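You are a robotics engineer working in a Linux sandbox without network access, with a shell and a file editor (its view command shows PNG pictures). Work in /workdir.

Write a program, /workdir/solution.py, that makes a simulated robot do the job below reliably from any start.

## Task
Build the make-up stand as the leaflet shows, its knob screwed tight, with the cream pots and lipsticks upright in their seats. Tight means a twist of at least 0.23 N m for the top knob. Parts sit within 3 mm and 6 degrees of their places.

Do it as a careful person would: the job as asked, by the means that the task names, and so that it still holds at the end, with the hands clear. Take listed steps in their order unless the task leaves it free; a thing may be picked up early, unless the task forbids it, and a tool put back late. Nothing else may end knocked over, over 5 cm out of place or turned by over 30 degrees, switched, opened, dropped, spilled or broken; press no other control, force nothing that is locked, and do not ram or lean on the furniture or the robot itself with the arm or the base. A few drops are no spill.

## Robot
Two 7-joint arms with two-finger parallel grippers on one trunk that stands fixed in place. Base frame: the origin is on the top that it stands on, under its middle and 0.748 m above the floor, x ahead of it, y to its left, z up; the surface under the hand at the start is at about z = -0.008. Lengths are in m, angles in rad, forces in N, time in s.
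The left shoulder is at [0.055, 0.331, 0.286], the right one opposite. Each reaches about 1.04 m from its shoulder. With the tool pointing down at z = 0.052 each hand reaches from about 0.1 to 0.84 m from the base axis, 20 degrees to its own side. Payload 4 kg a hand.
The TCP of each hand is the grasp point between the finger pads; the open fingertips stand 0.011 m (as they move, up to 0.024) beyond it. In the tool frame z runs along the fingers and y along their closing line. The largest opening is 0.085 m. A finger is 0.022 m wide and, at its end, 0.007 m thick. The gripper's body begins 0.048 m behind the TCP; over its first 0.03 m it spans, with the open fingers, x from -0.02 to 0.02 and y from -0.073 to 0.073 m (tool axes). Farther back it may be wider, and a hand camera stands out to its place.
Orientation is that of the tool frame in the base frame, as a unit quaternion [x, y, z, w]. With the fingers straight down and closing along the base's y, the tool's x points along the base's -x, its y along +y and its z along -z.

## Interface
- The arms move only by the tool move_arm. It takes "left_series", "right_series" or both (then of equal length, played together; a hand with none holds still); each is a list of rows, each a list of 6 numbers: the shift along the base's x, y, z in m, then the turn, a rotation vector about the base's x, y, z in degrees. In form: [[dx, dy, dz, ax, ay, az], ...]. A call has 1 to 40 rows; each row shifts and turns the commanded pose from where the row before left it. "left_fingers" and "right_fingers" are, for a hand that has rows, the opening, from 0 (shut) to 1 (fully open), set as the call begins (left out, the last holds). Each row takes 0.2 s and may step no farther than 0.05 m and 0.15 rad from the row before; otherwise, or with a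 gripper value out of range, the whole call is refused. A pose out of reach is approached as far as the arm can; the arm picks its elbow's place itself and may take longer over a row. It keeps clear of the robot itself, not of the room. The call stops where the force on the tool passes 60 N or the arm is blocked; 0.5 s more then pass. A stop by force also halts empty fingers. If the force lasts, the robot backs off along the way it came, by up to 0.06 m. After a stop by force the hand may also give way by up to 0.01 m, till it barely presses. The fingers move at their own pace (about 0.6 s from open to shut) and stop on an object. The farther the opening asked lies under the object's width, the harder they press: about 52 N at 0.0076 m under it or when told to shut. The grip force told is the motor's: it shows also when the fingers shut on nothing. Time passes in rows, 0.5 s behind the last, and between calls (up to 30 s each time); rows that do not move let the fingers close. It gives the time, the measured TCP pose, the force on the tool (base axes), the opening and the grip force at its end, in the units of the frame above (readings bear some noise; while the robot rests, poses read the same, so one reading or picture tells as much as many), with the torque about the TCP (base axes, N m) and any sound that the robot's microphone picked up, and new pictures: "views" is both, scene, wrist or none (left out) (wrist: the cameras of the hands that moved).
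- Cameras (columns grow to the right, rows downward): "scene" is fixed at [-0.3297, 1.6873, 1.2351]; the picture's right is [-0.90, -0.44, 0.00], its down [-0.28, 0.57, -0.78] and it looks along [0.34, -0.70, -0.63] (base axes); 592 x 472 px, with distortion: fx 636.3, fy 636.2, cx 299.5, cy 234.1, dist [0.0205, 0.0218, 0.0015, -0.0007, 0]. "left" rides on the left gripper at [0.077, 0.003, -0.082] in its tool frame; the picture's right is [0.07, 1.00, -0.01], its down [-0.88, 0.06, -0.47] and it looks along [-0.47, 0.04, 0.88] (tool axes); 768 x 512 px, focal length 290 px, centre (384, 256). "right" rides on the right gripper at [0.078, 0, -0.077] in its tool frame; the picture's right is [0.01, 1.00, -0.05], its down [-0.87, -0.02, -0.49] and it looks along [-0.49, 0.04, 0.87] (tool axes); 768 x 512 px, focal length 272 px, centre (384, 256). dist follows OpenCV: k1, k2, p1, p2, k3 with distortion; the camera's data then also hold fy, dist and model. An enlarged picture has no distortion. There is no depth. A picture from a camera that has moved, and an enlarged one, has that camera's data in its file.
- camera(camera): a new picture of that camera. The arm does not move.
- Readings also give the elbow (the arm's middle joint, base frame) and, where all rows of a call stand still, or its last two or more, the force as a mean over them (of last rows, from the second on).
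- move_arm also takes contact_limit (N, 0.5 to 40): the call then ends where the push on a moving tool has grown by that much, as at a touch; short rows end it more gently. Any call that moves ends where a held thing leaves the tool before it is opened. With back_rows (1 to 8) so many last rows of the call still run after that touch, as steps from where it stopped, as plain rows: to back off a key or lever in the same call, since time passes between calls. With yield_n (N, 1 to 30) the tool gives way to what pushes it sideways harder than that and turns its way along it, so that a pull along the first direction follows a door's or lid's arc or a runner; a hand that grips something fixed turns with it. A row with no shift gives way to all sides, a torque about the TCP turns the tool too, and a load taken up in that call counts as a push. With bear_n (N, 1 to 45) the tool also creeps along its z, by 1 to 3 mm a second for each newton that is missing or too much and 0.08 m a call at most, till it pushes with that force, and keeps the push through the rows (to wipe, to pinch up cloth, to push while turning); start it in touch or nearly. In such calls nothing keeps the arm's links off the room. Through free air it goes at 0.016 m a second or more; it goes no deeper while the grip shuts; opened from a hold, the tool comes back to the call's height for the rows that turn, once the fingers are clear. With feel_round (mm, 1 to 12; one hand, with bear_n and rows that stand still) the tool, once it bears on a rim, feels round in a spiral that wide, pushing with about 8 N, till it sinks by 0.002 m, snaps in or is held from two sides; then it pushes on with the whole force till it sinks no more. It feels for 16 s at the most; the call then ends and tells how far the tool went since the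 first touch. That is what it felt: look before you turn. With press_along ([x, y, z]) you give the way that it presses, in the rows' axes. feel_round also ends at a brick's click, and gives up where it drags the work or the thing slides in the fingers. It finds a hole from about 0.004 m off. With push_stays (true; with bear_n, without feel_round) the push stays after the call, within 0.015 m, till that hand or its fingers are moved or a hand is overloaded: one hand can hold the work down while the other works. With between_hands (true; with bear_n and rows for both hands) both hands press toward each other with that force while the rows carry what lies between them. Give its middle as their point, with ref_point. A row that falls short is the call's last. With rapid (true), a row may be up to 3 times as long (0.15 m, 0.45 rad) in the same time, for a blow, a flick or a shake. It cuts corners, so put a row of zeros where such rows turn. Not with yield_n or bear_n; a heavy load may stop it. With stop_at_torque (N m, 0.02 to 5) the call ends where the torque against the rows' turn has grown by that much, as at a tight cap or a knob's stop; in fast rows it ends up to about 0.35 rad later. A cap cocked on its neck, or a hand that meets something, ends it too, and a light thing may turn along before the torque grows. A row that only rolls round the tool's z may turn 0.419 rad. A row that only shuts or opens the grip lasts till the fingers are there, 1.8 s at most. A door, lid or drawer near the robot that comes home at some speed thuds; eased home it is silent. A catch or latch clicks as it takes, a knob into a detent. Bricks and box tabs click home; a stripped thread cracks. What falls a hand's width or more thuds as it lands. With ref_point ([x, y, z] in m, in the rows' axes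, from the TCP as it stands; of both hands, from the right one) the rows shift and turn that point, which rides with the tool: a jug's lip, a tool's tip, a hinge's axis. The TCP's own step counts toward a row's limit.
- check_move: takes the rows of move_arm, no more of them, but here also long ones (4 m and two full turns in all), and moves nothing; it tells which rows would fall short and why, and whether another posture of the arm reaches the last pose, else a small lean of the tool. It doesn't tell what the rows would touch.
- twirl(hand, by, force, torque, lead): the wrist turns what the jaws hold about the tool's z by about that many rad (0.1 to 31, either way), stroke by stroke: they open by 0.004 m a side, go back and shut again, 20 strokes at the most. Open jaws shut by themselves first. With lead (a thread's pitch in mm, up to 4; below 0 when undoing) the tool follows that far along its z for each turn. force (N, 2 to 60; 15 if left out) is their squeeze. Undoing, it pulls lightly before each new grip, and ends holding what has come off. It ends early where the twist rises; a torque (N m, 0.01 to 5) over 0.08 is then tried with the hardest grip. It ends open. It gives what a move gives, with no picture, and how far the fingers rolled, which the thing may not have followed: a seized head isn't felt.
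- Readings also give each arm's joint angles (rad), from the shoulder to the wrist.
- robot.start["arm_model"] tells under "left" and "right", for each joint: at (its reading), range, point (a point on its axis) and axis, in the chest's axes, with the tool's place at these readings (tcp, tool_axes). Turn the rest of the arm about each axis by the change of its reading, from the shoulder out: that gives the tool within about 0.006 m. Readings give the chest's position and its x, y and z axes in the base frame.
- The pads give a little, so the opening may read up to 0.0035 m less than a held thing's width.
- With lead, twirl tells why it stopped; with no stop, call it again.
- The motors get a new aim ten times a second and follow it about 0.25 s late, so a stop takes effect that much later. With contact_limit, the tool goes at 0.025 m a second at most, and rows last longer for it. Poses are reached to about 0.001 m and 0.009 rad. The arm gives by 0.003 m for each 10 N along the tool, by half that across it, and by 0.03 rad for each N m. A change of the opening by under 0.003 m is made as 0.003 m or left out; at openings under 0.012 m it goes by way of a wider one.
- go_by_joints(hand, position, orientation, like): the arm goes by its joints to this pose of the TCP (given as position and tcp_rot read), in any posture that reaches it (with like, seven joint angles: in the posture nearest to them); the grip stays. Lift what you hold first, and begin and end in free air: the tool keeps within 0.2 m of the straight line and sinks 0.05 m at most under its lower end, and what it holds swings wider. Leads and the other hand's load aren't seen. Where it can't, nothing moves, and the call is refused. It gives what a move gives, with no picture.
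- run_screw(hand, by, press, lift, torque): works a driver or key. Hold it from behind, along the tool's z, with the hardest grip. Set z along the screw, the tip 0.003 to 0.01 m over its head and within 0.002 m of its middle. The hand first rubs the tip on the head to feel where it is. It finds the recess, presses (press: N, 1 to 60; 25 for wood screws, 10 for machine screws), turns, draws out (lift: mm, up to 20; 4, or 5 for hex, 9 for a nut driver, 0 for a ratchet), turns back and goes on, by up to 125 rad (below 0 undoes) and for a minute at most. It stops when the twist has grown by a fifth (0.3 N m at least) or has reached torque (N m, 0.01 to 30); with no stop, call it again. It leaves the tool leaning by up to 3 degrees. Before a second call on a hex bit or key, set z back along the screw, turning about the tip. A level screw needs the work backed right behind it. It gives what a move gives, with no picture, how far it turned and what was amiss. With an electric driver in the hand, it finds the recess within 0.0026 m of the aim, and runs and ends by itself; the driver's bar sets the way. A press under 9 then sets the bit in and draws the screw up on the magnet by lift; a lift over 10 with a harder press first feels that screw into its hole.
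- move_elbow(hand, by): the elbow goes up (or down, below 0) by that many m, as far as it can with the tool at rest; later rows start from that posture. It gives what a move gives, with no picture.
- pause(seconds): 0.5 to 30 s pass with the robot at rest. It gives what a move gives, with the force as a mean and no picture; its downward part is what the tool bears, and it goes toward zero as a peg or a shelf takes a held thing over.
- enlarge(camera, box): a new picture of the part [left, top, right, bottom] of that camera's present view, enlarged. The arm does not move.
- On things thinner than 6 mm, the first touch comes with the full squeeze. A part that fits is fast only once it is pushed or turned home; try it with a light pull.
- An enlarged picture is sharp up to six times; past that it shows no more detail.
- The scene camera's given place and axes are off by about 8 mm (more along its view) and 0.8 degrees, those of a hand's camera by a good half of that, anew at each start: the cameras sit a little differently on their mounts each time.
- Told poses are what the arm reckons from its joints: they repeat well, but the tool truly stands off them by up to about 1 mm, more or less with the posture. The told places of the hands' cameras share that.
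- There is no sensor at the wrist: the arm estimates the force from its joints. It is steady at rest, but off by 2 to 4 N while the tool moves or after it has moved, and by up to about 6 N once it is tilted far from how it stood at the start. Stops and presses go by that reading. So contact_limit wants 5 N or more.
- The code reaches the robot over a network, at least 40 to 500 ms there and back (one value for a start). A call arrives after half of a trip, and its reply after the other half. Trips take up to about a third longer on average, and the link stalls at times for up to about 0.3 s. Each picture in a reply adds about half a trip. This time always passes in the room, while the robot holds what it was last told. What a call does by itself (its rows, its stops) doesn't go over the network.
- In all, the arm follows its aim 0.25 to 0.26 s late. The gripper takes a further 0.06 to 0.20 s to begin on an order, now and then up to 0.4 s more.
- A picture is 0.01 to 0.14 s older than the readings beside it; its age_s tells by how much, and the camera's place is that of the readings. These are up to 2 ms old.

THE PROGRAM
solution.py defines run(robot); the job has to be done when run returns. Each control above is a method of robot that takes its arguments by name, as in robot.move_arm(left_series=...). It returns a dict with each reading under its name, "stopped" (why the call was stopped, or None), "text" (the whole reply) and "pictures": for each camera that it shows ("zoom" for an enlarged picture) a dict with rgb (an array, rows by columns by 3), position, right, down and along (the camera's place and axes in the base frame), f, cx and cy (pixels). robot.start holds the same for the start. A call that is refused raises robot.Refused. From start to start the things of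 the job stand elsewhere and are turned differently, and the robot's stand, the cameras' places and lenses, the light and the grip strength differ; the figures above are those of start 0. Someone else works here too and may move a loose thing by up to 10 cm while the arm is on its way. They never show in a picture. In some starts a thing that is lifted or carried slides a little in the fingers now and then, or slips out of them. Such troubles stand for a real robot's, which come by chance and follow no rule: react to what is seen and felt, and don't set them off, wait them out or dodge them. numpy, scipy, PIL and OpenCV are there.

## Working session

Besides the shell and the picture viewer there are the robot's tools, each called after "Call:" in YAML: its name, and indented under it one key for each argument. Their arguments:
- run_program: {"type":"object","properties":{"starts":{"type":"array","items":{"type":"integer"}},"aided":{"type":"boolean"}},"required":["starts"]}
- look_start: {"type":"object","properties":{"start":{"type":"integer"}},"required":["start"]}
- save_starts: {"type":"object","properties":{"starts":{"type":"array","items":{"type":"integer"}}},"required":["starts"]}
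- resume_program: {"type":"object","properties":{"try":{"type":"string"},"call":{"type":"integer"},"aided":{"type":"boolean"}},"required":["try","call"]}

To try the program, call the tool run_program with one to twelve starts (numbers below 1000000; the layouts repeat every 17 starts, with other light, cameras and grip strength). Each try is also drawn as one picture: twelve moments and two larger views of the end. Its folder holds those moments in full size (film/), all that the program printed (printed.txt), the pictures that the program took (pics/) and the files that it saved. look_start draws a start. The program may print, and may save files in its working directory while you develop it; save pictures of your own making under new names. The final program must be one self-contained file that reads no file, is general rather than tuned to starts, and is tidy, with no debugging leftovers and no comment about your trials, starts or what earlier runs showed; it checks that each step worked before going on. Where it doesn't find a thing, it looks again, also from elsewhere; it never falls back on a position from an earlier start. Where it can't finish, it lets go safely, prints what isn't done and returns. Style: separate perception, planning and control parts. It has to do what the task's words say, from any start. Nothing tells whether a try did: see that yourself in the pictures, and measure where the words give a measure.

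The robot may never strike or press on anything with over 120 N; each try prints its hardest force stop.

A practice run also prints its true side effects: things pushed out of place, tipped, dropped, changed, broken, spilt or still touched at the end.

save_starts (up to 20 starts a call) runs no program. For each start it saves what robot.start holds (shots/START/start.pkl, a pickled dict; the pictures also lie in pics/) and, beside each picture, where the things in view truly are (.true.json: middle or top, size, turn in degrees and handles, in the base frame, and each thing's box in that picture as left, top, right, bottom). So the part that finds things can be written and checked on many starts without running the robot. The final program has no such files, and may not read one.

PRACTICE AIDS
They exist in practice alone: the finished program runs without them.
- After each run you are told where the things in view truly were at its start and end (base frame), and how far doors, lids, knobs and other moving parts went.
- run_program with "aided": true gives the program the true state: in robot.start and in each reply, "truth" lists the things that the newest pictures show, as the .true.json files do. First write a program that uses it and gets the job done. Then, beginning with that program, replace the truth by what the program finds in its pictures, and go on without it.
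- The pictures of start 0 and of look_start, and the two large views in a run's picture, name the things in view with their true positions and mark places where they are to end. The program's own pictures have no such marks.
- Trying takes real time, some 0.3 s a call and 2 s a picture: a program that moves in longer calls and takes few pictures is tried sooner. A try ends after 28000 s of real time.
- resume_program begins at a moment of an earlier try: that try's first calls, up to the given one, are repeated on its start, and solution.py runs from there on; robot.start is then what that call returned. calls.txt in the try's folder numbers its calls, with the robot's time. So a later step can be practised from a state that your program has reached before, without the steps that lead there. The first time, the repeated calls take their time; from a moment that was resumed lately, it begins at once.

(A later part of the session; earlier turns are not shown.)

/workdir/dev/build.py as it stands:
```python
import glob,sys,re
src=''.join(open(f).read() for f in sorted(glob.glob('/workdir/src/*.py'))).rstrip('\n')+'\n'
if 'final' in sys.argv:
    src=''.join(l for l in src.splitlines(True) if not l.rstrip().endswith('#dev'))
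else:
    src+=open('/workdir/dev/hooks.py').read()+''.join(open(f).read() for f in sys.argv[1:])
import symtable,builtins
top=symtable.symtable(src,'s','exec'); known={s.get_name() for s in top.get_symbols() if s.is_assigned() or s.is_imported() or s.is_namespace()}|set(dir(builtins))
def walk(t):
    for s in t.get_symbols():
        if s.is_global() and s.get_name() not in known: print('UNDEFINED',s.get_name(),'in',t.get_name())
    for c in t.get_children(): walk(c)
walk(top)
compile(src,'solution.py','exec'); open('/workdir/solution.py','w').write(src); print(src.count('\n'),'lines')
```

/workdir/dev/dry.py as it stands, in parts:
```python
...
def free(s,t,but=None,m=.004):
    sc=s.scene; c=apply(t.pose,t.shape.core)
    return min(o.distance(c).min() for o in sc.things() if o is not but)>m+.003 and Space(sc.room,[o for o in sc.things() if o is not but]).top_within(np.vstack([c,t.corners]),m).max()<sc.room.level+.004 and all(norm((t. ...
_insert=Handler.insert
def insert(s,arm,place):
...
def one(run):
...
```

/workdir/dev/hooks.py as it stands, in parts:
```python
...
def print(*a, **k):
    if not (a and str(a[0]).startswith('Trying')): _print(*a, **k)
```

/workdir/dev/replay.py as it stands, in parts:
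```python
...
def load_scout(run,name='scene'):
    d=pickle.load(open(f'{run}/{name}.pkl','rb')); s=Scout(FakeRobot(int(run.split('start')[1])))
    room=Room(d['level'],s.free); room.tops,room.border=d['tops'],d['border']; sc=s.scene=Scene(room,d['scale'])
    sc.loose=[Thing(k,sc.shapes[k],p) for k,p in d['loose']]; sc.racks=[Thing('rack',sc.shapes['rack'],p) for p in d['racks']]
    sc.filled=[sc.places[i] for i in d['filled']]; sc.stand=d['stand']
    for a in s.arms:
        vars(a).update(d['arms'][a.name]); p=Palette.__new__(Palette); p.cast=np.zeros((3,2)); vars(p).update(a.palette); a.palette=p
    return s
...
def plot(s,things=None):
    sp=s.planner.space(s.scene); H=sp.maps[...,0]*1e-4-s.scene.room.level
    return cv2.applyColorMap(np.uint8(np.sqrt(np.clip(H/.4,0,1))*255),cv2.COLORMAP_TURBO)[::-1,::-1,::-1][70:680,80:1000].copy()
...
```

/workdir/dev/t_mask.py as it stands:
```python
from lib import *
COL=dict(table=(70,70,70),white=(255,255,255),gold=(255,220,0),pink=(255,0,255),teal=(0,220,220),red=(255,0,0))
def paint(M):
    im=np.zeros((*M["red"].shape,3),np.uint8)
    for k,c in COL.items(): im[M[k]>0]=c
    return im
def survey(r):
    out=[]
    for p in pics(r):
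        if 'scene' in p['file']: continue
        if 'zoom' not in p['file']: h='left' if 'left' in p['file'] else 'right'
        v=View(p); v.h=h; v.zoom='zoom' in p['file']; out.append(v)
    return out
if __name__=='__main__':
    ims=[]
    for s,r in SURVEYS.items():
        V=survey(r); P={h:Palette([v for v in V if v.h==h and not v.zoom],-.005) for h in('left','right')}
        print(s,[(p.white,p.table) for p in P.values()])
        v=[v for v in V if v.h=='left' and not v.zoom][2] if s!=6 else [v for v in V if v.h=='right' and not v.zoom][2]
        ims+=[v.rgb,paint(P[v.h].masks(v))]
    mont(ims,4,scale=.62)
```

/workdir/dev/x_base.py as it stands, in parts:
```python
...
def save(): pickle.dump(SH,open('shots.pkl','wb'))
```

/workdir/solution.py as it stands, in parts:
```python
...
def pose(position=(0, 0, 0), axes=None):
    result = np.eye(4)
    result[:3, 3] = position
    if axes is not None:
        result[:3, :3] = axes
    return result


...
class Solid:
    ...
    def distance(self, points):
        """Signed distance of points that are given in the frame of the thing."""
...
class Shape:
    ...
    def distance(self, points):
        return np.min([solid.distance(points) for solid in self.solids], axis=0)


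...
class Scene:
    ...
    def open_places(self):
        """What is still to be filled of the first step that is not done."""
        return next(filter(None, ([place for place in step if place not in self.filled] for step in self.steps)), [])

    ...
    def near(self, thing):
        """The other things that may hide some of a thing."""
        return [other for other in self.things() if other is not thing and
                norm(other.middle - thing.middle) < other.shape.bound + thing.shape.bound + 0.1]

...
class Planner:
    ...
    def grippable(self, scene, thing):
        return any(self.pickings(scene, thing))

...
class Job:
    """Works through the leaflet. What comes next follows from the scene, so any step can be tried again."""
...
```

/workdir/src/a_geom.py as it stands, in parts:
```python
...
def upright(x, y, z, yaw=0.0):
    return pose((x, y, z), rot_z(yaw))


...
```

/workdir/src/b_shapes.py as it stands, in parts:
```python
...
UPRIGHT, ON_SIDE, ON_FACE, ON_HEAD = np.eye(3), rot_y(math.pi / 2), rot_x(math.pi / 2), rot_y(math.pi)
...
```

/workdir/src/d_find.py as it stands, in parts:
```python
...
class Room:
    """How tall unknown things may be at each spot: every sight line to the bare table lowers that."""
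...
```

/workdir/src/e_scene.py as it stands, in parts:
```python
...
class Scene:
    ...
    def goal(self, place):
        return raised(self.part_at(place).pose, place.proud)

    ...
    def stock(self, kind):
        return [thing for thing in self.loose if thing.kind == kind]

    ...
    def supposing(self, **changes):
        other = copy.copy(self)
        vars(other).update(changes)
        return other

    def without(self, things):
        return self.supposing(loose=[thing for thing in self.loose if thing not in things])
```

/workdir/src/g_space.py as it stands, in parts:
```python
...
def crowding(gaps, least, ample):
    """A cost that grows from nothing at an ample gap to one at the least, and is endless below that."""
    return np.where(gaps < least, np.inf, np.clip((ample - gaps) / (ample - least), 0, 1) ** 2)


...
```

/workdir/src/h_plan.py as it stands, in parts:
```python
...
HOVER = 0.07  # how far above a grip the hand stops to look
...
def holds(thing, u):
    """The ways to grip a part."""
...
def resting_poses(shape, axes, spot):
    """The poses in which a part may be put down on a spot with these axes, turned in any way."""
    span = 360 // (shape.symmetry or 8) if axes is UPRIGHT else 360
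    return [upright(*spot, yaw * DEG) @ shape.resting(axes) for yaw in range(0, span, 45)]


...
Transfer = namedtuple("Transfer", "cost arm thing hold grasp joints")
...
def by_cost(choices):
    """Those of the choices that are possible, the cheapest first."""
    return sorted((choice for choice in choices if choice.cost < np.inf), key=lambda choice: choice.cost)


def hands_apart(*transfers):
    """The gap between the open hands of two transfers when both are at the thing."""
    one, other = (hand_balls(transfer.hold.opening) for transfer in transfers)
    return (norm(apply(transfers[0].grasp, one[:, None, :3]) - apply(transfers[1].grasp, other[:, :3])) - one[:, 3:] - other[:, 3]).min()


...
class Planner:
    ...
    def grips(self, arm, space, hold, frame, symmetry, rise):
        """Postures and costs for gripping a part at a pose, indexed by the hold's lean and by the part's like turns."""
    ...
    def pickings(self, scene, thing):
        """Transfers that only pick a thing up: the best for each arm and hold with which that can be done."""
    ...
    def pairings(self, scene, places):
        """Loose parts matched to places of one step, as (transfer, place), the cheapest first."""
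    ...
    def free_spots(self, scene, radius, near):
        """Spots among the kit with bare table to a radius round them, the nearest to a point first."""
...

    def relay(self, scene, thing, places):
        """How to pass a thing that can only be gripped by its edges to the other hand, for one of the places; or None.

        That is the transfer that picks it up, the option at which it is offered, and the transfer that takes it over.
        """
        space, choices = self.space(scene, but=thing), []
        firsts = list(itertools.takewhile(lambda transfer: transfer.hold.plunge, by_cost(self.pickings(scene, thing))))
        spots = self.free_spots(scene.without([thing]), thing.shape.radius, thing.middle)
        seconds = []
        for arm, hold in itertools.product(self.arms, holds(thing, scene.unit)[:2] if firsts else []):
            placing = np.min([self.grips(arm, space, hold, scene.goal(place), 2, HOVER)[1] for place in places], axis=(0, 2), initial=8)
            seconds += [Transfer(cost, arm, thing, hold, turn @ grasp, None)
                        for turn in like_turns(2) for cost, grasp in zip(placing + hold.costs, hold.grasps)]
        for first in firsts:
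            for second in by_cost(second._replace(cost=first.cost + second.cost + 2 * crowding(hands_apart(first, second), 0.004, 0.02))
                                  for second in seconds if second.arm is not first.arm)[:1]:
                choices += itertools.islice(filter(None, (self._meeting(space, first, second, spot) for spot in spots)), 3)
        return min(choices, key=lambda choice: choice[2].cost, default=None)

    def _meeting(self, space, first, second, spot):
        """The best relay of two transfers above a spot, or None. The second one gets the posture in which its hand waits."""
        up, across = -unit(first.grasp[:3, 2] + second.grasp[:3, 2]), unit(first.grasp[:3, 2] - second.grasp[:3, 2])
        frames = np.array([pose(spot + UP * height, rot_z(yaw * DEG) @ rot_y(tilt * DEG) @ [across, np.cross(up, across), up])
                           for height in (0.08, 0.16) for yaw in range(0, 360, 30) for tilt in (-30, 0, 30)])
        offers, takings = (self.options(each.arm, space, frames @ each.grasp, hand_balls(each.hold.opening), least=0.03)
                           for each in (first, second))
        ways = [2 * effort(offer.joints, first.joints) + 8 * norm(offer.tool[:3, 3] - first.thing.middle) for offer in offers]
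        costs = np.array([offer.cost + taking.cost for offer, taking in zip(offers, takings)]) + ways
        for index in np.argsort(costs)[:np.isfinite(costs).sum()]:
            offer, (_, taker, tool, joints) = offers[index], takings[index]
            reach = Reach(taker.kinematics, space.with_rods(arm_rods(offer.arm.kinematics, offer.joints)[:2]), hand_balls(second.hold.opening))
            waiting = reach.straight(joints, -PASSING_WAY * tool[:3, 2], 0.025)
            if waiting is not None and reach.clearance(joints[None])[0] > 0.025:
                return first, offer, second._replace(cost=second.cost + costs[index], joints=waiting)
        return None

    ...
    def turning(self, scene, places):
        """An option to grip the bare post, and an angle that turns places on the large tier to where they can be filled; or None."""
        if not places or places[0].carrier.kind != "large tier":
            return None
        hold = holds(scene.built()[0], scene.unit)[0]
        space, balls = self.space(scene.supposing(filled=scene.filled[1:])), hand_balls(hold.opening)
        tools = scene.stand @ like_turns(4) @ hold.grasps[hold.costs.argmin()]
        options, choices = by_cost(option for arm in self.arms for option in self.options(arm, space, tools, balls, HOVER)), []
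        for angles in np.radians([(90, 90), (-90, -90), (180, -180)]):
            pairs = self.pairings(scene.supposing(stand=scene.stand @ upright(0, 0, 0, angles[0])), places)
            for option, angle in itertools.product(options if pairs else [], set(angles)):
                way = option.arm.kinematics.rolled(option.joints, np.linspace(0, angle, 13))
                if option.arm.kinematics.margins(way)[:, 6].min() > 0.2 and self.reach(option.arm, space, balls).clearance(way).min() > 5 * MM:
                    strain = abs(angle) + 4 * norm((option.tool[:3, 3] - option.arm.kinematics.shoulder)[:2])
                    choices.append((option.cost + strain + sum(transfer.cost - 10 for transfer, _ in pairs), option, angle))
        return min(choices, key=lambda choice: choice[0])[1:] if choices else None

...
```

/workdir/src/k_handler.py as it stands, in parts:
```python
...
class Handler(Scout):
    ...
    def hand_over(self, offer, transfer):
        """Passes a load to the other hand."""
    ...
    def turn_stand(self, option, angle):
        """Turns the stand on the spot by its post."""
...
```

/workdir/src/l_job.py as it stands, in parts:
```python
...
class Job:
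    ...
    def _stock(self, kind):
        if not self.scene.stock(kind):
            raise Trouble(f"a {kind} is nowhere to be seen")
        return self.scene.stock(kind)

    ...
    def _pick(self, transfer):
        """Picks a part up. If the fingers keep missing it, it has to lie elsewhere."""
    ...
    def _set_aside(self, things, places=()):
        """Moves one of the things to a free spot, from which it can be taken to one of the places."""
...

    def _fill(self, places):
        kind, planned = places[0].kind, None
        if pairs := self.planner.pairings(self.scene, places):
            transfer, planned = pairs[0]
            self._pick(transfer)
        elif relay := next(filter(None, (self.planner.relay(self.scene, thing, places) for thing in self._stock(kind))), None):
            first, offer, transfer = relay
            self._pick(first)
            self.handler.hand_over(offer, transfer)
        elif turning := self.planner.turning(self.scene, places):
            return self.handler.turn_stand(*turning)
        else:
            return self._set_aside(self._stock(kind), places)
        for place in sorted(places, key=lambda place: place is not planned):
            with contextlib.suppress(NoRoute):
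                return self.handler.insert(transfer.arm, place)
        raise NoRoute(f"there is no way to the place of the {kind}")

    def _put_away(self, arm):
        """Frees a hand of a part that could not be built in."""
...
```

```bash
cd /workdir && cat src/i_arm.py src/e_scene.py
```

```text
# =====================================================================================
# Control: one arm with its gripper and camera
# =====================================================================================

class Trouble(Exception):
    """A step did not go as planned."""


class NoRoute(Trouble):
    """No way is free for an arm."""


class Refusal(Trouble):
    """The robot has refused a call."""


class Missed(Trouble):
    """The fingers have not got hold of a part."""


class Dropped(Trouble):
    """A part has fallen, somewhere below where it was thought to be."""

    def __init__(self, thing, how):
        super().__init__(f"the {thing.kind} {how}")
        self.thing = thing


class Arm:
    """load is the thing that the hand holds, with its pose in the tool's frame, and hold is the way it is held."""

    FREE_BOX = (166, 0, 602, 290)  # the part of the picture beyond the fingers

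    def __init__(self, robot, name):
        start = robot.start
        self.robot, self.name = robot, name
        self.kinematics = Kinematics(start["arm_model"][name], pose(start["chest position"], np.array(start["chest axes"]).T))
        self.load = self.hold = self.palette = self.way_out = None
        self._read(start)
        self.rest = self.joints
        self.first_view = View(start["pictures"][name])
        self.mount, self.correction = inverse(self.pose) @ self.first_view.told, pose()

    def _read(self, reply):
        def reading(name):
            return reply[f"{self.name}_{name}"]

        self.pose = pose(reading("position"), Rotation.from_quat(reading("tcp_rot")).as_matrix())
        self.joints = self.kinematics.follow([reading("joint angles")], self.pose[None], 2)[0][0]
        self.width, self.squeeze, self.twist = reading("width"), reading("gripper_force"), reading("moment")[2]
        self.stopped = reply["stopped"]
        trace(self, reply)  #dev
        if self.load and self._has_lost_load():
            lost, self.load = self.held, None
            raise Dropped(lost, "slipped out of the fingers")

    def _has_lost_load(self):
        """A gentle grip hardly shows in the readings, so the camera has the last word on that."""
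        if self.width < max(self.hold.width - 4 * MM, MM):
            return True
        return self.squeeze < 0.5 and presence(self.held, self.look(self.held.corners, of_load=True), []) < 0.5

    @property
    def held(self):
        return self.load.at(self.pose @ self.load.pose)

    @property
    def hand(self):
        return Thing("hand", hand_shape(self.width, MM), self.pose)

    def balls(self):
        """The hand as it is now, with its load."""
        return np.vstack([hand_balls(self.width)] + ([thing_balls(self.load)] if self.load else []))

    def _order(self, control, **arguments):
        try:
            reply = control(**arguments)
        except self.robot.Refused as refusal:
            raise Refusal(f"the {self.name} arm refused to move: {refusal}") from None
        self._read(reply)

    def _rows(self, rows, opening=None, **limits):
        if opening is not None:
            limits[f"{self.name}_fingers"] = float(np.clip(opening / FULL_WIDTH, 0, 1))
        rows = np.array(rows) / np.repeat([1, DEG], 3)
        self._order(self.robot.move_arm, **{f"{self.name}_series": rows.tolist()}, **limits)

    def _rows_through(self, targets, step):
        rows = []
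        for start, end in zip([self.pose, *targets], targets):
            count = max(math.ceil((gap(start, end) / [step, 0.12]).max()), 1)
            rows += [difference(end, start) / count] * count
        return rows

    def _check_arrival(self, target):
        if self.stopped or (gap(self.pose, target) > [0.006, 0.04]).any():
            raise Trouble(f"the {self.name} arm did not get where it was sent: {self.stopped or 'out of reach'}")

    def move(self, *targets, opening=None):
        """Moves the tool in straight lines through the poses. It goes on if the load has only slid in the fingers."""
        self._rows(self._rows_through(targets, 0.025 if self.load else 0.04), opening)
        if "left the tool" in (self.stopped or ""):
            self._rows(self._rows_through(targets[-1:], 0.025))
        self._check_arrival(targets[-1])

    def rise_to(self, height, opening=None):
        """Goes straight up to a height, as far as the arm can."""
        self._rows(self._rows_through([raised(self.pose, max(height - self.pose[2, 3], 0))], 0.04), opening)

    def feel(self, target, force=8):
        """Moves towards a pose till the tool meets that much force. Returns how far it stopped short."""
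        self._rows(self._rows_through([target], 0.02), contact_limit=force)
        return gap(self.pose, target)[0]

    def swing(self, joints):
        """Turns all joints evenly to a posture. Where the robot will not, it goes by halves, and at last by rows."""
        legs = np.linspace(self.joints, joints, math.ceil((np.abs(joints - self.joints) / np.r_[[1.1] * 6, 3.3]).max() + 1e-9) + 1)
        for start, like in zip(legs, legs[1:]):
            way = self.kinematics.forward(np.linspace(start, like, 5)[1:])[0]
            try:
                self._order(self.robot.go_by_joints, hand=self.name, position=way[-1][:3, 3].tolist(), like=like.tolist(),
                            orientation=Rotation.from_matrix(way[-1][:3, :3]).as_quat().tolist())
            except Refusal:
                note("REFUSED", start, like, __import__("sys").exc_info()[1])  #dev
                if np.abs(like - start).max() > 0.4:
                    self.swing((start + like) / 2)
                    self.swing(like)
                else:
                    self.move(*way)
            self._check_arrival(way[-1])

    def travel(self, route):
        """Goes up to the route and along it."""
        first = self.kinematics.forward(route[0][None])[0][0]
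        if gap(first, self.pose)[0] > 0.01:
            self.move(first)
        for before, joints in zip(route, route[1:]):
            if joints is not before:
                self.swing(joints)

    def open_to(self, opening):
        self._rows([np.zeros(6)], opening)

    def grip(self, width, hardest=False):
        """Grips a sturdy thing firmly, and tells whether it has the expected width."""
        self.open_to(0.0 if hardest else width - 0.008)
        return self.squeeze > 5 and -min(3.5 * MM, width - MM) < self.width - width < 2.5 * MM

    def grip_gently(self, width):
        """Shuts a little farther each time till the fingers just bear on a fragile thing, and tells whether they do."""
        for under in np.arange(0.8, 2.7, 0.33) * MM:
            if self.width < width + 2 * MM:
                self.open_to(width + 4 * MM)
            self.open_to(width - under)
            at_once = self.squeeze
            if at_once > 1.0:
                self._order(self.robot.pause, seconds=0.5)
                if at_once + 2 * self.squeeze > 3 * 1.4:
                    return True
        return False

    def roll(self, angle, step, sink=0.0, **limits):
        """Turns the upright tool clockwise, as seen from above, by step in each row."""
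        count = max(math.ceil(abs(angle) / step - 1e-6), 1)
        self._rows([np.array([0, 0, -sink, 0, 0, -angle]) / count] * count, **limits)

    def ease_round(self, angle, lift):
        """Turns the upright tool anticlockwise, a little lifted, so smoothly that nothing slides on what it holds."""
        phase = np.linspace(0, math.pi, 41)
        way = np.outer(np.minimum(6 * np.sin(phase), 1), [0, 0, lift, 0, 0, 0]) - np.outer(np.cos(phase), [0, 0, 0, 0, 0, angle / 2])
        self._rows(np.diff(way, axis=0))

    def room_to_roll(self):
        """How far the wrist can still turn the upright tool clockwise."""
        low, high = self.kinematics.limits[6]
        return self.joints[6] - low if self.kinematics.forward(self.joints[None])[2][0, 6, 2] > 0 else high - self.joints[6]

    def inch_round(self):
        """Turns on in small steps, and yields the twist after each."""
        for _ in range(min(16, int(self.room_to_roll() / 0.06) - 2)):
            self.roll(0.06, 0.03)
            yield self.twist

    def _view(self, picture, of_load=False):
        view = View(picture, self.correction, self.outlook(self.pose).screens[:1 if of_load else None])
        if self.palette:
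            view.masks = self.palette.masks(view)
        return view

    def outlook(self, tool):
        """A view without a picture of its own, which tells what the camera would have before it at a tool pose."""
        view = copy.copy(self.first_view)
        view.camera = tool @ self.mount @ self.correction
        view.screens = [self.hand.at(tool)] + ([self.load.at(tool @ self.load.pose)] if self.load else [])
        return view

    def look(self, points, margin=0.012, of_load=False):
        """An enlarged view of the points and of a margin round them."""
        outlook = self.outlook(self.pose)
        pixels, border = outlook.project(points), margin / outlook.pixel_size(points.mean(0))
        low = np.clip(pixels.min(0) - border, 0, outlook.size - 64)
        high = np.clip(pixels.max(0) + border, low + 64, outlook.size)
        reply = self.robot.enlarge(camera=self.name, box=np.r_[low, high].astype(int).tolist())
        return self._view(reply["pictures"]["zoom"], of_load)

    def wide_view(self):
        return self._view(self.robot.camera(camera=self.name)["pictures"][self.name])

    def overview(self):
        """The whole picture, and an enlarged one of what lies beyond the fingers."""
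        return [self.wide_view(), self._view(self.robot.enlarge(camera=self.name, box=list(self.FREE_BOX))["pictures"]["zoom"])]


# =====================================================================================
# Perception: what is known of the work place
# =====================================================================================

class Place:
    """Where a part belongs, in the foot's frame, and on which part.

    entry is how far above that it meets the stand first; proud is how far above that it rests until screwed down.
    """

    def __init__(self, kind, frame, carrier=None, entry=0.0, proud=0.0):
        self.kind, self.frame, self.carrier, self.entry, self.proud = kind, frame, carrier, entry, proud


def leaflet_steps(shapes, u):
    """The places that each step of the leaflet fills."""
    foot = Place("foot", pose())

    def on_post(kind, height, proud=0.0):
        return Place(kind, pose(UP * height * u), foot, (STUD_TOP - height) * u, proud * u)

    def on_tier(kind, tier, frames, entry):
        return [Place(kind, tier.frame @ frame, tier, (entry - TIER_FLOOR) * u) for frame in frames]

    large, small = on_post("large tier", FOOT_TOP), on_post("small tier", FOOT_TOP + HUB_TOP + SLEEVE_TOP)
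    return [[foot], [large],
            on_tier("long divider", large, shapes["large tier"].slots, HUB_TOP),
            on_tier("pot", large, shapes["large tier"].seats, 11.5),
            [on_post("sleeve", FOOT_TOP + HUB_TOP)], [small],
            on_tier("short divider", small, shapes["small tier"].slots, HUB_TOP),
            [on_post("knob", FOOT_TOP + 2 * HUB_TOP + SLEEVE_TOP, proud=7.0)],
            on_tier("lipstick", small, shapes["small tier"].seats, 19.5)]


class Scene:
    """The room, the loose parts, and the stand with the places on it that are filled."""

    def __init__(self, room, scale):
        self.room, self.unit, self.shapes = room, scale * MM, kit_shapes(scale)
        self.steps = leaflet_steps(self.shapes, self.unit)
        self.places = [place for step in self.steps for place in step]
        self.knob_place = next(place for place in self.places if place.proud)
        self.loose, self.racks, self.filled, self.last_seen = [], [], [], []
        self.post = Place("post", pose(), entry=STUD_TOP * self.unit)
        self.stand, self.post_yaw, self.stand_sure = pose(), 0.0, False

    def part_at(self, place):
        return Thing(place.kind, self.shapes[place.kind], self.stand @ place.frame)

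    def goal(self, place):
        return raised(self.part_at(place).pose, place.proud)

    def sits_well(self, thing, place):
        """Whether a thing is at its place. It cannot be deeper than that, however it may seem."""
        goal = thing.at(self.goal(place))
        off = np.maximum(thing.middle - goal.middle, [-1, -1, -1.5 * MM])
        return norm(off) < 3 * MM and abs(thing.middle[2] - goal.middle[2]) < 4 * MM and \
            any(gap(thing.pose, like)[1] < 6 * DEG for like in goal.pose @ like_turns(thing.shape.symmetry or 180))

    def open_places(self):
        """What is still to be filled of the first step that is not done."""
        return next(filter(None, ([place for place in step if place not in self.filled] for step in self.steps)), [])

    def built(self, but=None):
        return [self.part_at(place) for place in self.filled if place is not but]

    def things(self):
        return self.loose + self.racks + self.built()

    def near(self, thing):
        """The other things that may hide some of a thing."""
        return [other for other in self.things() if other is not thing and
                norm(other.middle - thing.middle) < other.shape.bound + thing.shape.bound + 0.1]

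    def stock(self, kind):
        return [thing for thing in self.loose if thing.kind == kind]

    def missing(self, loads):
        """How many parts of each kind are neither built in, nor held, nor known to be somewhere."""
        return Counter(place.kind for place in self.places if place not in self.filled) - \
            Counter(thing.kind for thing in self.loose + loads)

    def take_in(self, thing):
        """Adds a part. The rack under a divider is of the table's colour, so it is assumed rather than seen."""
        for place in self.open_places() if self.filled else []:
            if place.kind == thing.kind and self.sits_well(thing, place):
                return self.filled.append(place)
        self.loose.append(thing)
        self.room.explain(thing.corners)
        if "divider" in thing.kind and not thing.tipped and not self.filled:
            thing.pose = raised(thing.pose, max(self.room.level + 4 * MM - thing.pose[2, 3], 0))
            self.racks.append(Thing("rack", self.shapes["rack"], upright(*thing.middle[:2], self.room.level, yaw_of(thing.pose))))
            self.room.explain(self.racks[-1].corners)

    def lose(self, things):
        self.loose = [thing for thing in self.loose if thing not in things]
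        self.last_seen += things

    def settled(self, thing):
        """The thing resting squarely on the table, if it seems to. A divider does so only on its face."""
        axes = thing.pose[:3, :3]
        if norm(axes[2] - axes[2].round()) > 10 * DEG or ("divider" in thing.kind and abs(axes[2, 1]) < 0.5):
            return thing
        axes = rot(np.cross(axes @ axes[2].round(), UP)) @ axes
        resting = thing.at(pose((*thing.middle[:2], self.room.level)) @ thing.shape.resting(axes))
        return resting if thing.middle[2] < resting.middle[2] + 5 * MM else thing

    def anchors(self, place):
        """The built parts that tell where a place is: its tier, or else the topmost disc and the post."""
        if place.carrier.kind != "foot":
            return [place.carrier]
        return [[other for other in self.filled if other.kind in DISC_RADII][-1]] + [self.post] * (self.knob_place not in self.filled)

    def telling_corners(self, anchor):
        """The corners of as much of a built part as needs to be seen."""
        corners = self.part_at(anchor).corners
        return corners[corners[:, 2] > self.stand[2, 3] + 0.1] if anchor is self.post else corners

    def sight_stand(self, anchor, place, view, turns=None, least=0.55):
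        """Moves the stand to where a view shows a built part, most exactly at a place. Tells whether it shows it.

        turns are angles by which it may have turned. The post shows its turn only from straight above.
        """
        part, turnable = self.part_at(anchor), "tier" in anchor.kind or (anchor is self.post and turns)
        others = self.built(but=self.places[0] if anchor is self.post else anchor) + self.loose
        doubt, reach = [0.003, 0.003, 0.001, 0.004, 0.004], 6 * MM
        if anchor is self.post:
            part = part.at(part.pose @ upright(0, 0, 0, wrap(4 * (self.post_yaw - yaw_of(part.pose))) / 4))
            doubt, reach = [0.001, 0.001, 0.0001, 0.0005, 0.0005], 3 * MM
        start = slide(turned(part, (turns or (-3, 0, 3)) if turnable else [0]), view, others, reach)
        fit = Fit(start, [view], [*doubt, 0.05 if turnable else 0.0005], others, reach / 2, spacing=fine_spacing(part))
        shot("stand", view, part, fit, others)  #dev
        if fit.quality > least:
            frame, point = fit.pose @ inverse(anchor.frame), place.frame[:3, 3] + UP * place.entry
            self.stand = upright(*apply(frame, point), yaw_of(frame)) @ pose(-point)
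            self.post_yaw = yaw_of(frame) if anchor is self.post else self.post_yaw
        self.stand_sure = fit.quality > least or (anchor is self.post and (not turns or fit.count < 40))
        return self.stand_sure

    def sight_quarter_turn(self, view):
        """Turns the stand on by quarters if a view clearly shows what sits on the large tier to be there instead."""
        stands = self.stand @ like_turns(4)
        shown = [sum(presence(thing, view, []) for thing in self.supposing(stand=stand).built()[2:]) for stand in stands]
        note("QUARTER", np.round(shown, 2))  #dev
        self.stand = stands[np.argmax(shown)] if max(shown) > shown[0] + 0.6 else self.stand

    def supposing(self, **changes):
        other = copy.copy(self)
        vars(other).update(changes)
        return other

    def without(self, things):
        return self.supposing(loose=[thing for thing in self.loose if thing not in things])
```

```bash
cd /workdir && echo "MOST=40" > /tmp/cfg.py; python dev/build.py /tmp/cfg.py dev/x_job.py; cd dev; cat replay.py | head -60; timeout 500 python dry.py movedrop 2 041:51 2>&1 | awk '!s[$0]++' | cut -c1-260 | head -40
```

```text
3020 lines
import json
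from t_mask import *
class FakeRobot:
    def __init__(s,n): s.start=pickle.load(open('/workdir/shots/%d/start.pkl'%(n%17),'rb'))
def load_scout(run,name='scene'):
    d=pickle.load(open(f'{run}/{name}.pkl','rb')); s=Scout(FakeRobot(int(run.split('start')[1])))
    room=Room(d['level'],s.free); room.tops,room.border=d['tops'],d['border']; sc=s.scene=Scene(room,d['scale'])
    sc.loose=[Thing(k,sc.shapes[k],p) for k,p in d['loose']]; sc.racks=[Thing('rack',sc.shapes['rack'],p) for p in d['racks']]
    sc.filled=[sc.places[i] for i in d['filled']]; sc.stand=d['stand']
    for a in s.arms:
        vars(a).update(d['arms'][a.name]); p=Palette.__new__(Palette); p.cast=np.zeros((3,2)); vars(p).update(a.palette); a.palette=p
    return s
def overviews(run,s,first=0,last=9999):
    fs=[f for f in sorted(glob.glob(run+'/pics/*.png'),key=lambda f:int(os.path.basename(f).split('_')[0])) if first<int(os.path.basename(f).split('_')[0])<last]; out=[]
    for f,g in zip(fs,fs[1:]):
        if 'zoom' not in f and 'scene' not in f and 'zoom' in g:
            a=s.arms['right' in f]; p,z=load(f),load(g)
            if abs(z['f']/p['f']-768/436)>.02: continue
            a.pose=told_camera(p)@inverse(a.mount); a.width=.014
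            for x in (p,z): v=a._view(x); v.file=x['file']; out.append(v)
    return out
def plot(s,things=None):
    sp=s.planner.space(s.scene); H=sp.maps[...,0]*1e-4-s.scene.room.level
    return cv2.applyColorMap(np.uint8(np.sqrt(np.clip(H/.4,0,1))*255),cv2.COLORMAP_TURBO)[::-1,::-1,::-1][70:680,80:1000].copy()
def load_shot(run,n,name='end'):
    s=load_scout(run,name); d=pickle.load(open(f'{run}/o/{n:03d}.pkl','rb')); K=s.scene.shapes
    for j in glob.glob(run+'/pics/*.json'):
        q=json.load(open(j))
        if 'position' in q and norm(np.array(q['position'])-d['told'][:3,3])<2e-4 and abs(q.get('f',d['f'])-d['f'])<.2: break
    v=View(load(j[:-4]+'png')); v.camera=d['camera']
    a=min(s.arms,key=lambda a:np.abs(d['told']@a.correction-d['camera']).max()); v.masks=a.palette.masks(v)
    v.screens=[Thing(k,hand_shape(round(2*(-y-.0035),5),MM) if k=='hand' else K[k],p) for k,p,y in d['screens']]
    F=sorted(glob.glob(run+'/pics/*.png'),key=lambda f:int(os.path.basename(f).split('_')[0])); w=v.before=View(load(F[F.index(j[:-4]+'png')-1]),a.correction)
    w.masks=a.palette.masks(w); w.screens=[t.at(w.told@inverse(v.told)@t.pose) for t in v.screens]
    return s,v,Thing(d['thing'][0],K[d['thing'][0]],d['thing'][1]),[Thing(k,K[k],p) for k,p in d['others']],d['fit']
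if __name__=='__main__':
    run=sys.argv[1]; s=load_scout(run); V=overviews(run,s); kind=sys.argv[2]
    S=Survey(s.scene.shapes,s.scene.room.level,Counter({kind:9}),[])
    for v in V: S.add(v)
    for q,t in sorted(S.sightings,key=lambda x:tuple(x[1].middle.round(2))): print('%.2f'%q,t.middle,round(tilt_of(t.pose),1))
    print('single',[t.middle for t in S.single])
    mont([x for v in V[1::2][:6] for x in (v.rgb,paint(v.masks))],4,scale=.55)
SITE [ 0.258  0.446 -0.009] 1.5961083222999168
PICK left pot [0.39  0.455 0.01 ] cost 0.6 lean 10
SET DOWN left pot [ 0.34   0.6   -0.009]
PICK left large tier [0.441 0.755 0.006] cost 1.4 lean 10
INSERT left large tier 1
DOWN large tier 0 0 off [ 0. -0. -1. -0.  0. -0.]
LEFT large tier off [ 0.  0.  0. -0.  0. -0.]
PICK left long divider [0.284 0.701 0.018] cost 0.6 lean 10
Trying again: the long divider @0.33,0.67.
TROUBLE the long divider @0.33,0.67
PICK left long divider [0.217 0.786 0.017] cost 0.8 lean 10
INSERT left long divider 5
DOWN long divider 0 0 off [-0. -0. -1.  0.  0. -0.]
LEFT long divider off [0. 0. 0. 0. 0. 0.]
PICK left long divider [0.239 0.758 0.017] cost 0.7 lean 20
INSERT left long divider 2
DOWN long divider 0 0 off [ 0. -0. -1. -0.  0.  0.]
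LEFT long divider off [ 0.  0.  0. -0.  0.  0.]
PICK left long divider [0.261 0.728 0.02 ] cost 3.0 lean 40
INSERT left long divider 4
DOWN long divider 0 0 off [-0.  0. -1.  0.  0.  0.]
PICK left long divider [ 0.325  0.67  -0.007] cost 5.7 lean 90
HAND OVER left [0.439 0.493 0.157] cost 19.4 [-0.881  1.031 -0.001  1.141  0.035  1.493  0.056] [-0.851  0.96   0.     1.363 -0.613  1.705 -0.506]
INSERT right long divider 3
Trying again: there is no way to the place of the long divider.
TROUBLE there is no way to the place of the long divider
SET DOWN right long divider [ 0.46   0.45  -0.009]
SET DOWN right long divider [ 0.43   0.69  -0.009]
SET DOWN right long divider [ 0.52   0.69  -0.009]
SET DOWN right long divider [0.439 0.45  0.033]
SET DOWN right long divider [0.445 0.435 0.033]
SET DOWN right long divider [0.46  0.429 0.033]
SET DOWN right long divider [0.475 0.435 0.033]
SET DOWN right long divider [0.481 0.45  0.033]
SET DOWN right long divider [0.475 0.465 0.033]
SET DOWN right long divider [0.46  0.471 0.033]
SET DOWN right long divider [0.445 0.465 0.033]
SET DOWN right long divider [0.409 0.69  0.033]
SET DOWN right long divider [0.415 0.675 0.033]
SET DOWN right long divider [0.43  0.669 0.033]
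```

```bash
cd /workdir/dev; cat > tmp.py <<'E'
from replay import *
from PIL import Image
s=load_scout('/workdir/runs/041_start51')
im=plot(s)
sc=np.array(Image.open('/workdir/start0/pics/000_scene.png').convert('RGB'))
H=max(im.shape[0],sc.shape[0]); out=np.zeros((H,im.shape[1]+sc.shape[1],3),np.uint8); out[:im.shape[0],:im.shape[1]]=im; out[:sc.shape[0],im.shape[1]:]=sc
Image.fromarray(out).save('/tmp/m.png'); print(Room.CORNER,Room.STEP,im.shape)
E
python tmp.py
```

```text
[-0.5 -1.2] 0.004 (610, 920, 3)
```

View /tmp/m.png

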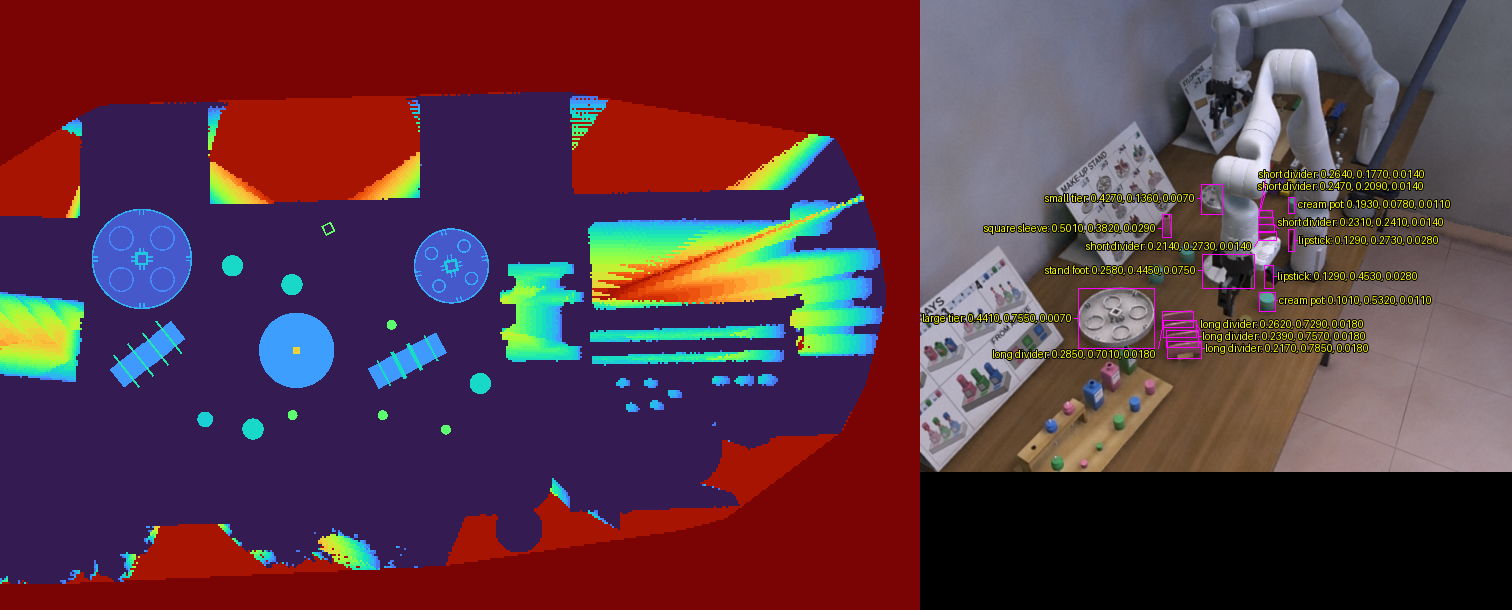

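```bash
cd /workdir && cat > /tmp/e.py <<'E'
import sys; sys.path.insert(0,'/workdir/dev'); from ed import sub
sub('h_plan',
(('    def relay(self','    def _meeting('),'''    def relay(self, scene, kind, places=()):
        """How to pass a part that can only be gripped by its edges to the other hand, for one of the places or else to stand it up.

        That is the transfer that picks it up, the option at which it is offered, and the transfer that takes it over; or None.
        """
        return next(filter(None, (self._relay_of(scene, thing, places) for thing in scene.stock(kind) if thing.tipped)), None)

    def _relay_of(self, scene, thing, places):
        space, seconds, choices = self.space(scene, but=thing), [], []
        firsts = list(itertools.takewhile(lambda transfer: transfer.hold.plunge, by_cost(self.pickings(scene, thing))))
        spots = self.free_spots(scene.without([thing]), thing.shape.radius, thing.middle) if firsts else []
        goals = [scene.goal(place) for place in places] or [goal for spot in spots for goal in resting_poses(thing.shape, UPRIGHT, spot)]
        for arm, hold in itertools.product(self.arms, holds(thing, scene.unit)[:2] if spots else []):
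            placing = np.min([self.grips(arm, space, hold, goal, 2, HOVER)[1] for goal in goals], axis=(0, 2))
            seconds += [Transfer(cost, arm, thing, hold, turn @ grasp, None)
                        for turn in like_turns(2) for cost, grasp in zip(placing + hold.costs, hold.grasps)]
        for first in firsts:
            for second in by_cost(second._replace(cost=first.cost + second.cost + 2 * crowding(hands_apart(first, second), 0.004, 0.02))
                                  for second in seconds if second.arm is not first.arm)[:1]:
                choices += itertools.islice(filter(None, (self._meeting(space, first, second, spot) for spot in spots)), 3)
        return min(choices, key=lambda choice: choice[2].cost, default=None)

'''),
('''            pairs = self.pairings(scene.supposing(stand=scene.stand @ upright(0, 0, 0, angles[0])), places)
            for option, angle in itertools.product(options if pairs else [], set(angles)):
''','''            after = scene.supposing(stand=scene.stand @ upright(0, 0, 0, angles[0]))
            fills = [transfer for transfer, _ in self.pairings(after, places)] or (self.relay(after, places[0].kind, places) or [])[2:]
            for option, angle in itertools.product(options if fills else [], set(angles)):
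'''),
('sum(transfer.cost - 10 for transfer, _ in pairs)','sum(transfer.cost - 10 for transfer in fills)'),
)
sub('l_job',
(('    def _fill(self','        for place in sorted(places'),'''    def _pass_on(self, first, offer, second):
        self._pick(first)
        self.handler.hand_over(offer, second)
        return second

    def _fill(self, places):
        scene, planner, kind, planned = self.scene, self.planner, places[0].kind, None
        if pairs := planner.pairings(scene, places):
            transfer, planned = pairs[0]
            self._pick(transfer)
        elif relay := planner.relay(scene, kind, places):
            transfer = self._pass_on(*relay)
        elif turning := planner.turning(scene, places):
            return self.handler.turn_stand(*turning)
        elif relay := planner.relay(scene, kind):
            return self._put_away(self._pass_on(*relay).arm)
        else:
            return self._set_aside(self._stock(kind), places)
'''))
E
python /tmp/e.py; grep -n "tipped" src/b_shapes.py | head; python dev/build.py /tmp/cfg.py dev/x_job.py; cd dev; grep -n "relay" t_relay.py x_*.py hooks.py | head; timeout 550 python dry.py movedrop 2 L0 | cut -c1-400
```

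```text
73:    of like places round z, 0 for a round part. tipped are the turns in which it may come to lie.
77:    def __init__(self, colour, symmetry, outlined, others=(), lines=(), patch=None, tipped=()):
90:        self.rests = [self.resting(axes) for axes in (UPRIGHT, *tipped)]
146:    return Shape("pink", 2, [plate], lines=[(top[i:i + 2], CREASE) for i in (0, 2)], tipped=[ON_FACE])
151:    return Shape("pink", 4, [tube], lines=[(tube.loop(tube.top, tube.bore)[::-1], BRIGHT_INSIDE)], tipped=[ON_SIDE])
157:                 patch=Solid(21.2 * u, 20 * u, jar.top).corners, tipped=[ON_SIDE])
163:                 patch=cap.corners, tipped=[ON_SIDE])
168:                 tipped=[ON_SIDE, ON_HEAD])
198:    def tipped(self):
3029 lines
t_relay.py:16:    sc.loose.append(t); t0=time.process_time(); r=s.planner.relay(sc,t,sc.open_places())
024:204 L0 ok cpu 30 site [0.26 0.45] 2 | moved large tier down:pot !long divider @0.33,0.66. turn90 relay:long turn90 !short divider @0.30,0.31. relay:short !knob @0.15,0.60.
026:221 L0 ok cpu 34 site [0.26 0.44] 90 | moved pot down:pot !long divider @0.38,0.53. relay:long turn-90 !short divider @0.32,0.31. relay:short down:short*3 !lipstick @0.36,0.34.
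041:51 L0 ok cpu 37 site [0.26 0.45] 1 | moved sleeve down:pot !long divider @0.33,0.67. turn90 relay:long turn90 !short divider @0.32,0.30. relay:short down:short*3 !lipstick @0.31,0.24.
043:68 L0 ok cpu 38 site [0.26 0.45] 9 | moved lipstick down:pot !long divider @0.24,0.60. turn90 relay:long !sleeve @0.40,0.42. down:sleev !short divider @0.31,0.32. shove relay:short
043:85 L0 ok cpu 34 site [0.26 0.45] 10 | moved pot down:pot !long divider @0.37,0.61. turn90 relay:long !short divider @0.33,0.10. relay:short !lipstick @0.32,0.24.
```

```bash
cd /workdir/dev; grep -c "_relay_of" ../solution.py; cat > tmp.py <<'E'
from replay import *
import dry
from PIL import Image
dry.MODE,dry.SEED='movedrop',2; VERB[0]=False
ims=[]
def give(J):
    s=J.handler; sc=s.scene; k=sc.open_places()[0].kind; t=sc.stock(k)[0]
    sys.stdout.write('%s %s %s near %s grippable %s bare %s stand %s\n'%(k,t.middle,t.pose[:3,2],[(o.kind,round(o.distance(t.corners).min(),3)) for o in sc.near(t) if o.distance(t.corners).min()<.06],s.planner.grippable(sc,t),s.planner.grippable(sc.supposing(loose=[]),t),sc.stand[:3,3]))
    ims.append(plot(s)[50:500,250:850])
Job._give_up=give; Job.PATIENCE=20
for r in ('041_start60','043_start64'): sys.stdout.write(dry.one('/workdir/runs/'+r)+'\n')
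if ims: Image.fromarray(np.hstack(ims)).save('/tmp/m.png')
E
timeout 550 python tmp.py
```

```text
2
lipstick [ 0.008 -0.03   0.023] [ 0. -0.  1.] near [] grippable False bare False stand [ 0.329  0.122 -0.01 ]
041:60 L9 FAIL cpu 37 site [0.33 0.12] 27 | moved lipstick !long divider @0.21,0.28. turn90 relay:long !short divider @0.39,0.27. relay:short !lipstick @0.17,0.05. !no hand has room to move lipstick.*7
sleeve [ 0.497 -0.03   0.004] [ 0.439 -0.899  0.   ] near [('foot', np.float64(0.034)), ('large tier', np.float64(0.007)), ('long divider', np.float64(0.016)), ('pot', np.float64(0.054))] grippable False bare False stand [ 0.358 -0.029 -0.008]
043:64 L13 FAIL cpu 40 site [ 0.36 -0.03] 8 | moved lipstick !long divider @0.28,0.30. turn90 relay:long !sleeve @0.50,-0.03. !no hand has room to move sleeve.*6
```

View /tmp/m.png

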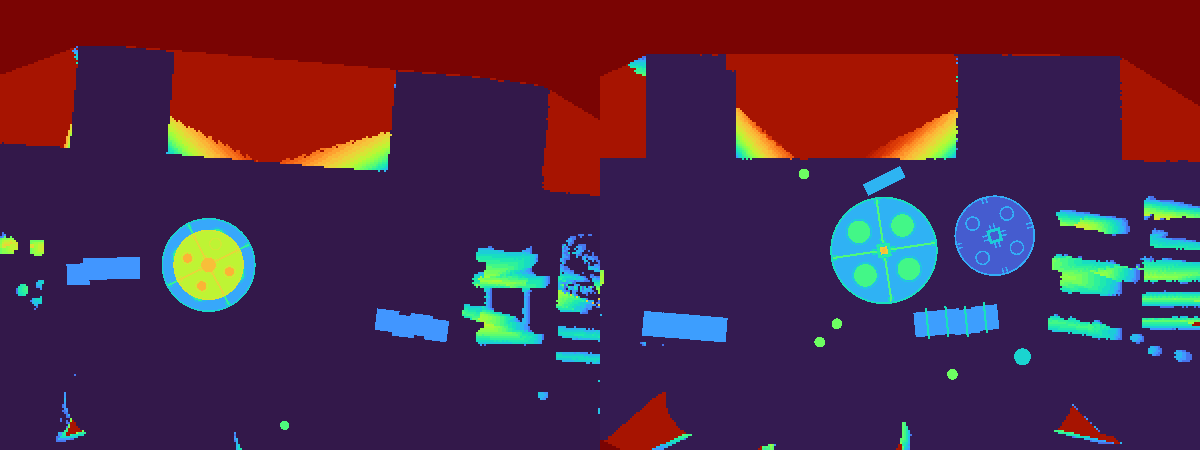

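```bash
cd /workdir; sed -i 's/and all(norm((t.corners-a.kinematics.shoulder)/and norm(t.corners[:,:2]).min()>.1 and all(norm((t.corners-a.kinematics.shoulder)/' dev/dry.py; cat dev/x_drop.py; echo "DROPS={'long divider':2,'short divider':1}; STOP=99; MOST=40" > /tmp/cfg.py; python dev/build.py /tmp/cfg.py dev/x_job.py dev/x_drop.py
```

```text
_rng = np.random.default_rng(); _todo = Counter(DROPS); _just = [False]
_travel0, _insert0 = Arm.travel, Handler.insert
def _insert(self, arm, place):
    _S['drop'] = _todo[place.kind] > 0 and not _just[0]
    _just[0] = False
    _insert0(self, arm, place)
def _travel(self, route):
    if self.load and _S.get('drop'):
        _S['drop'] = False; _just[0] = True; _todo[self.load.kind] -= 1; f = _rng.uniform(-.15, 1.1)
        if f > 0:
            self.move(self.kinematics.forward(np.array(route[:1]))[0][0]); self.swing(route[0] + min(f, 1) ** 2 * (route[1] - route[0]))
        note('DROPPING', self.load.kind, self.held.middle)
        self._rows([np.r_[_rng.normal(0, .01, 2), 0, _rng.normal(0, .04, 2), 0]] * 3, self.width + .02)
    _travel0(self, route)
Arm.travel, Handler.insert = _travel, _insert
_adv0 = Job._advance
def _adv(self):
    if self.scene and len(self.scene.filled) >= STOP: self.finished = True
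    else: _adv0(self)
Job._advance = _adv
3049 lines
```

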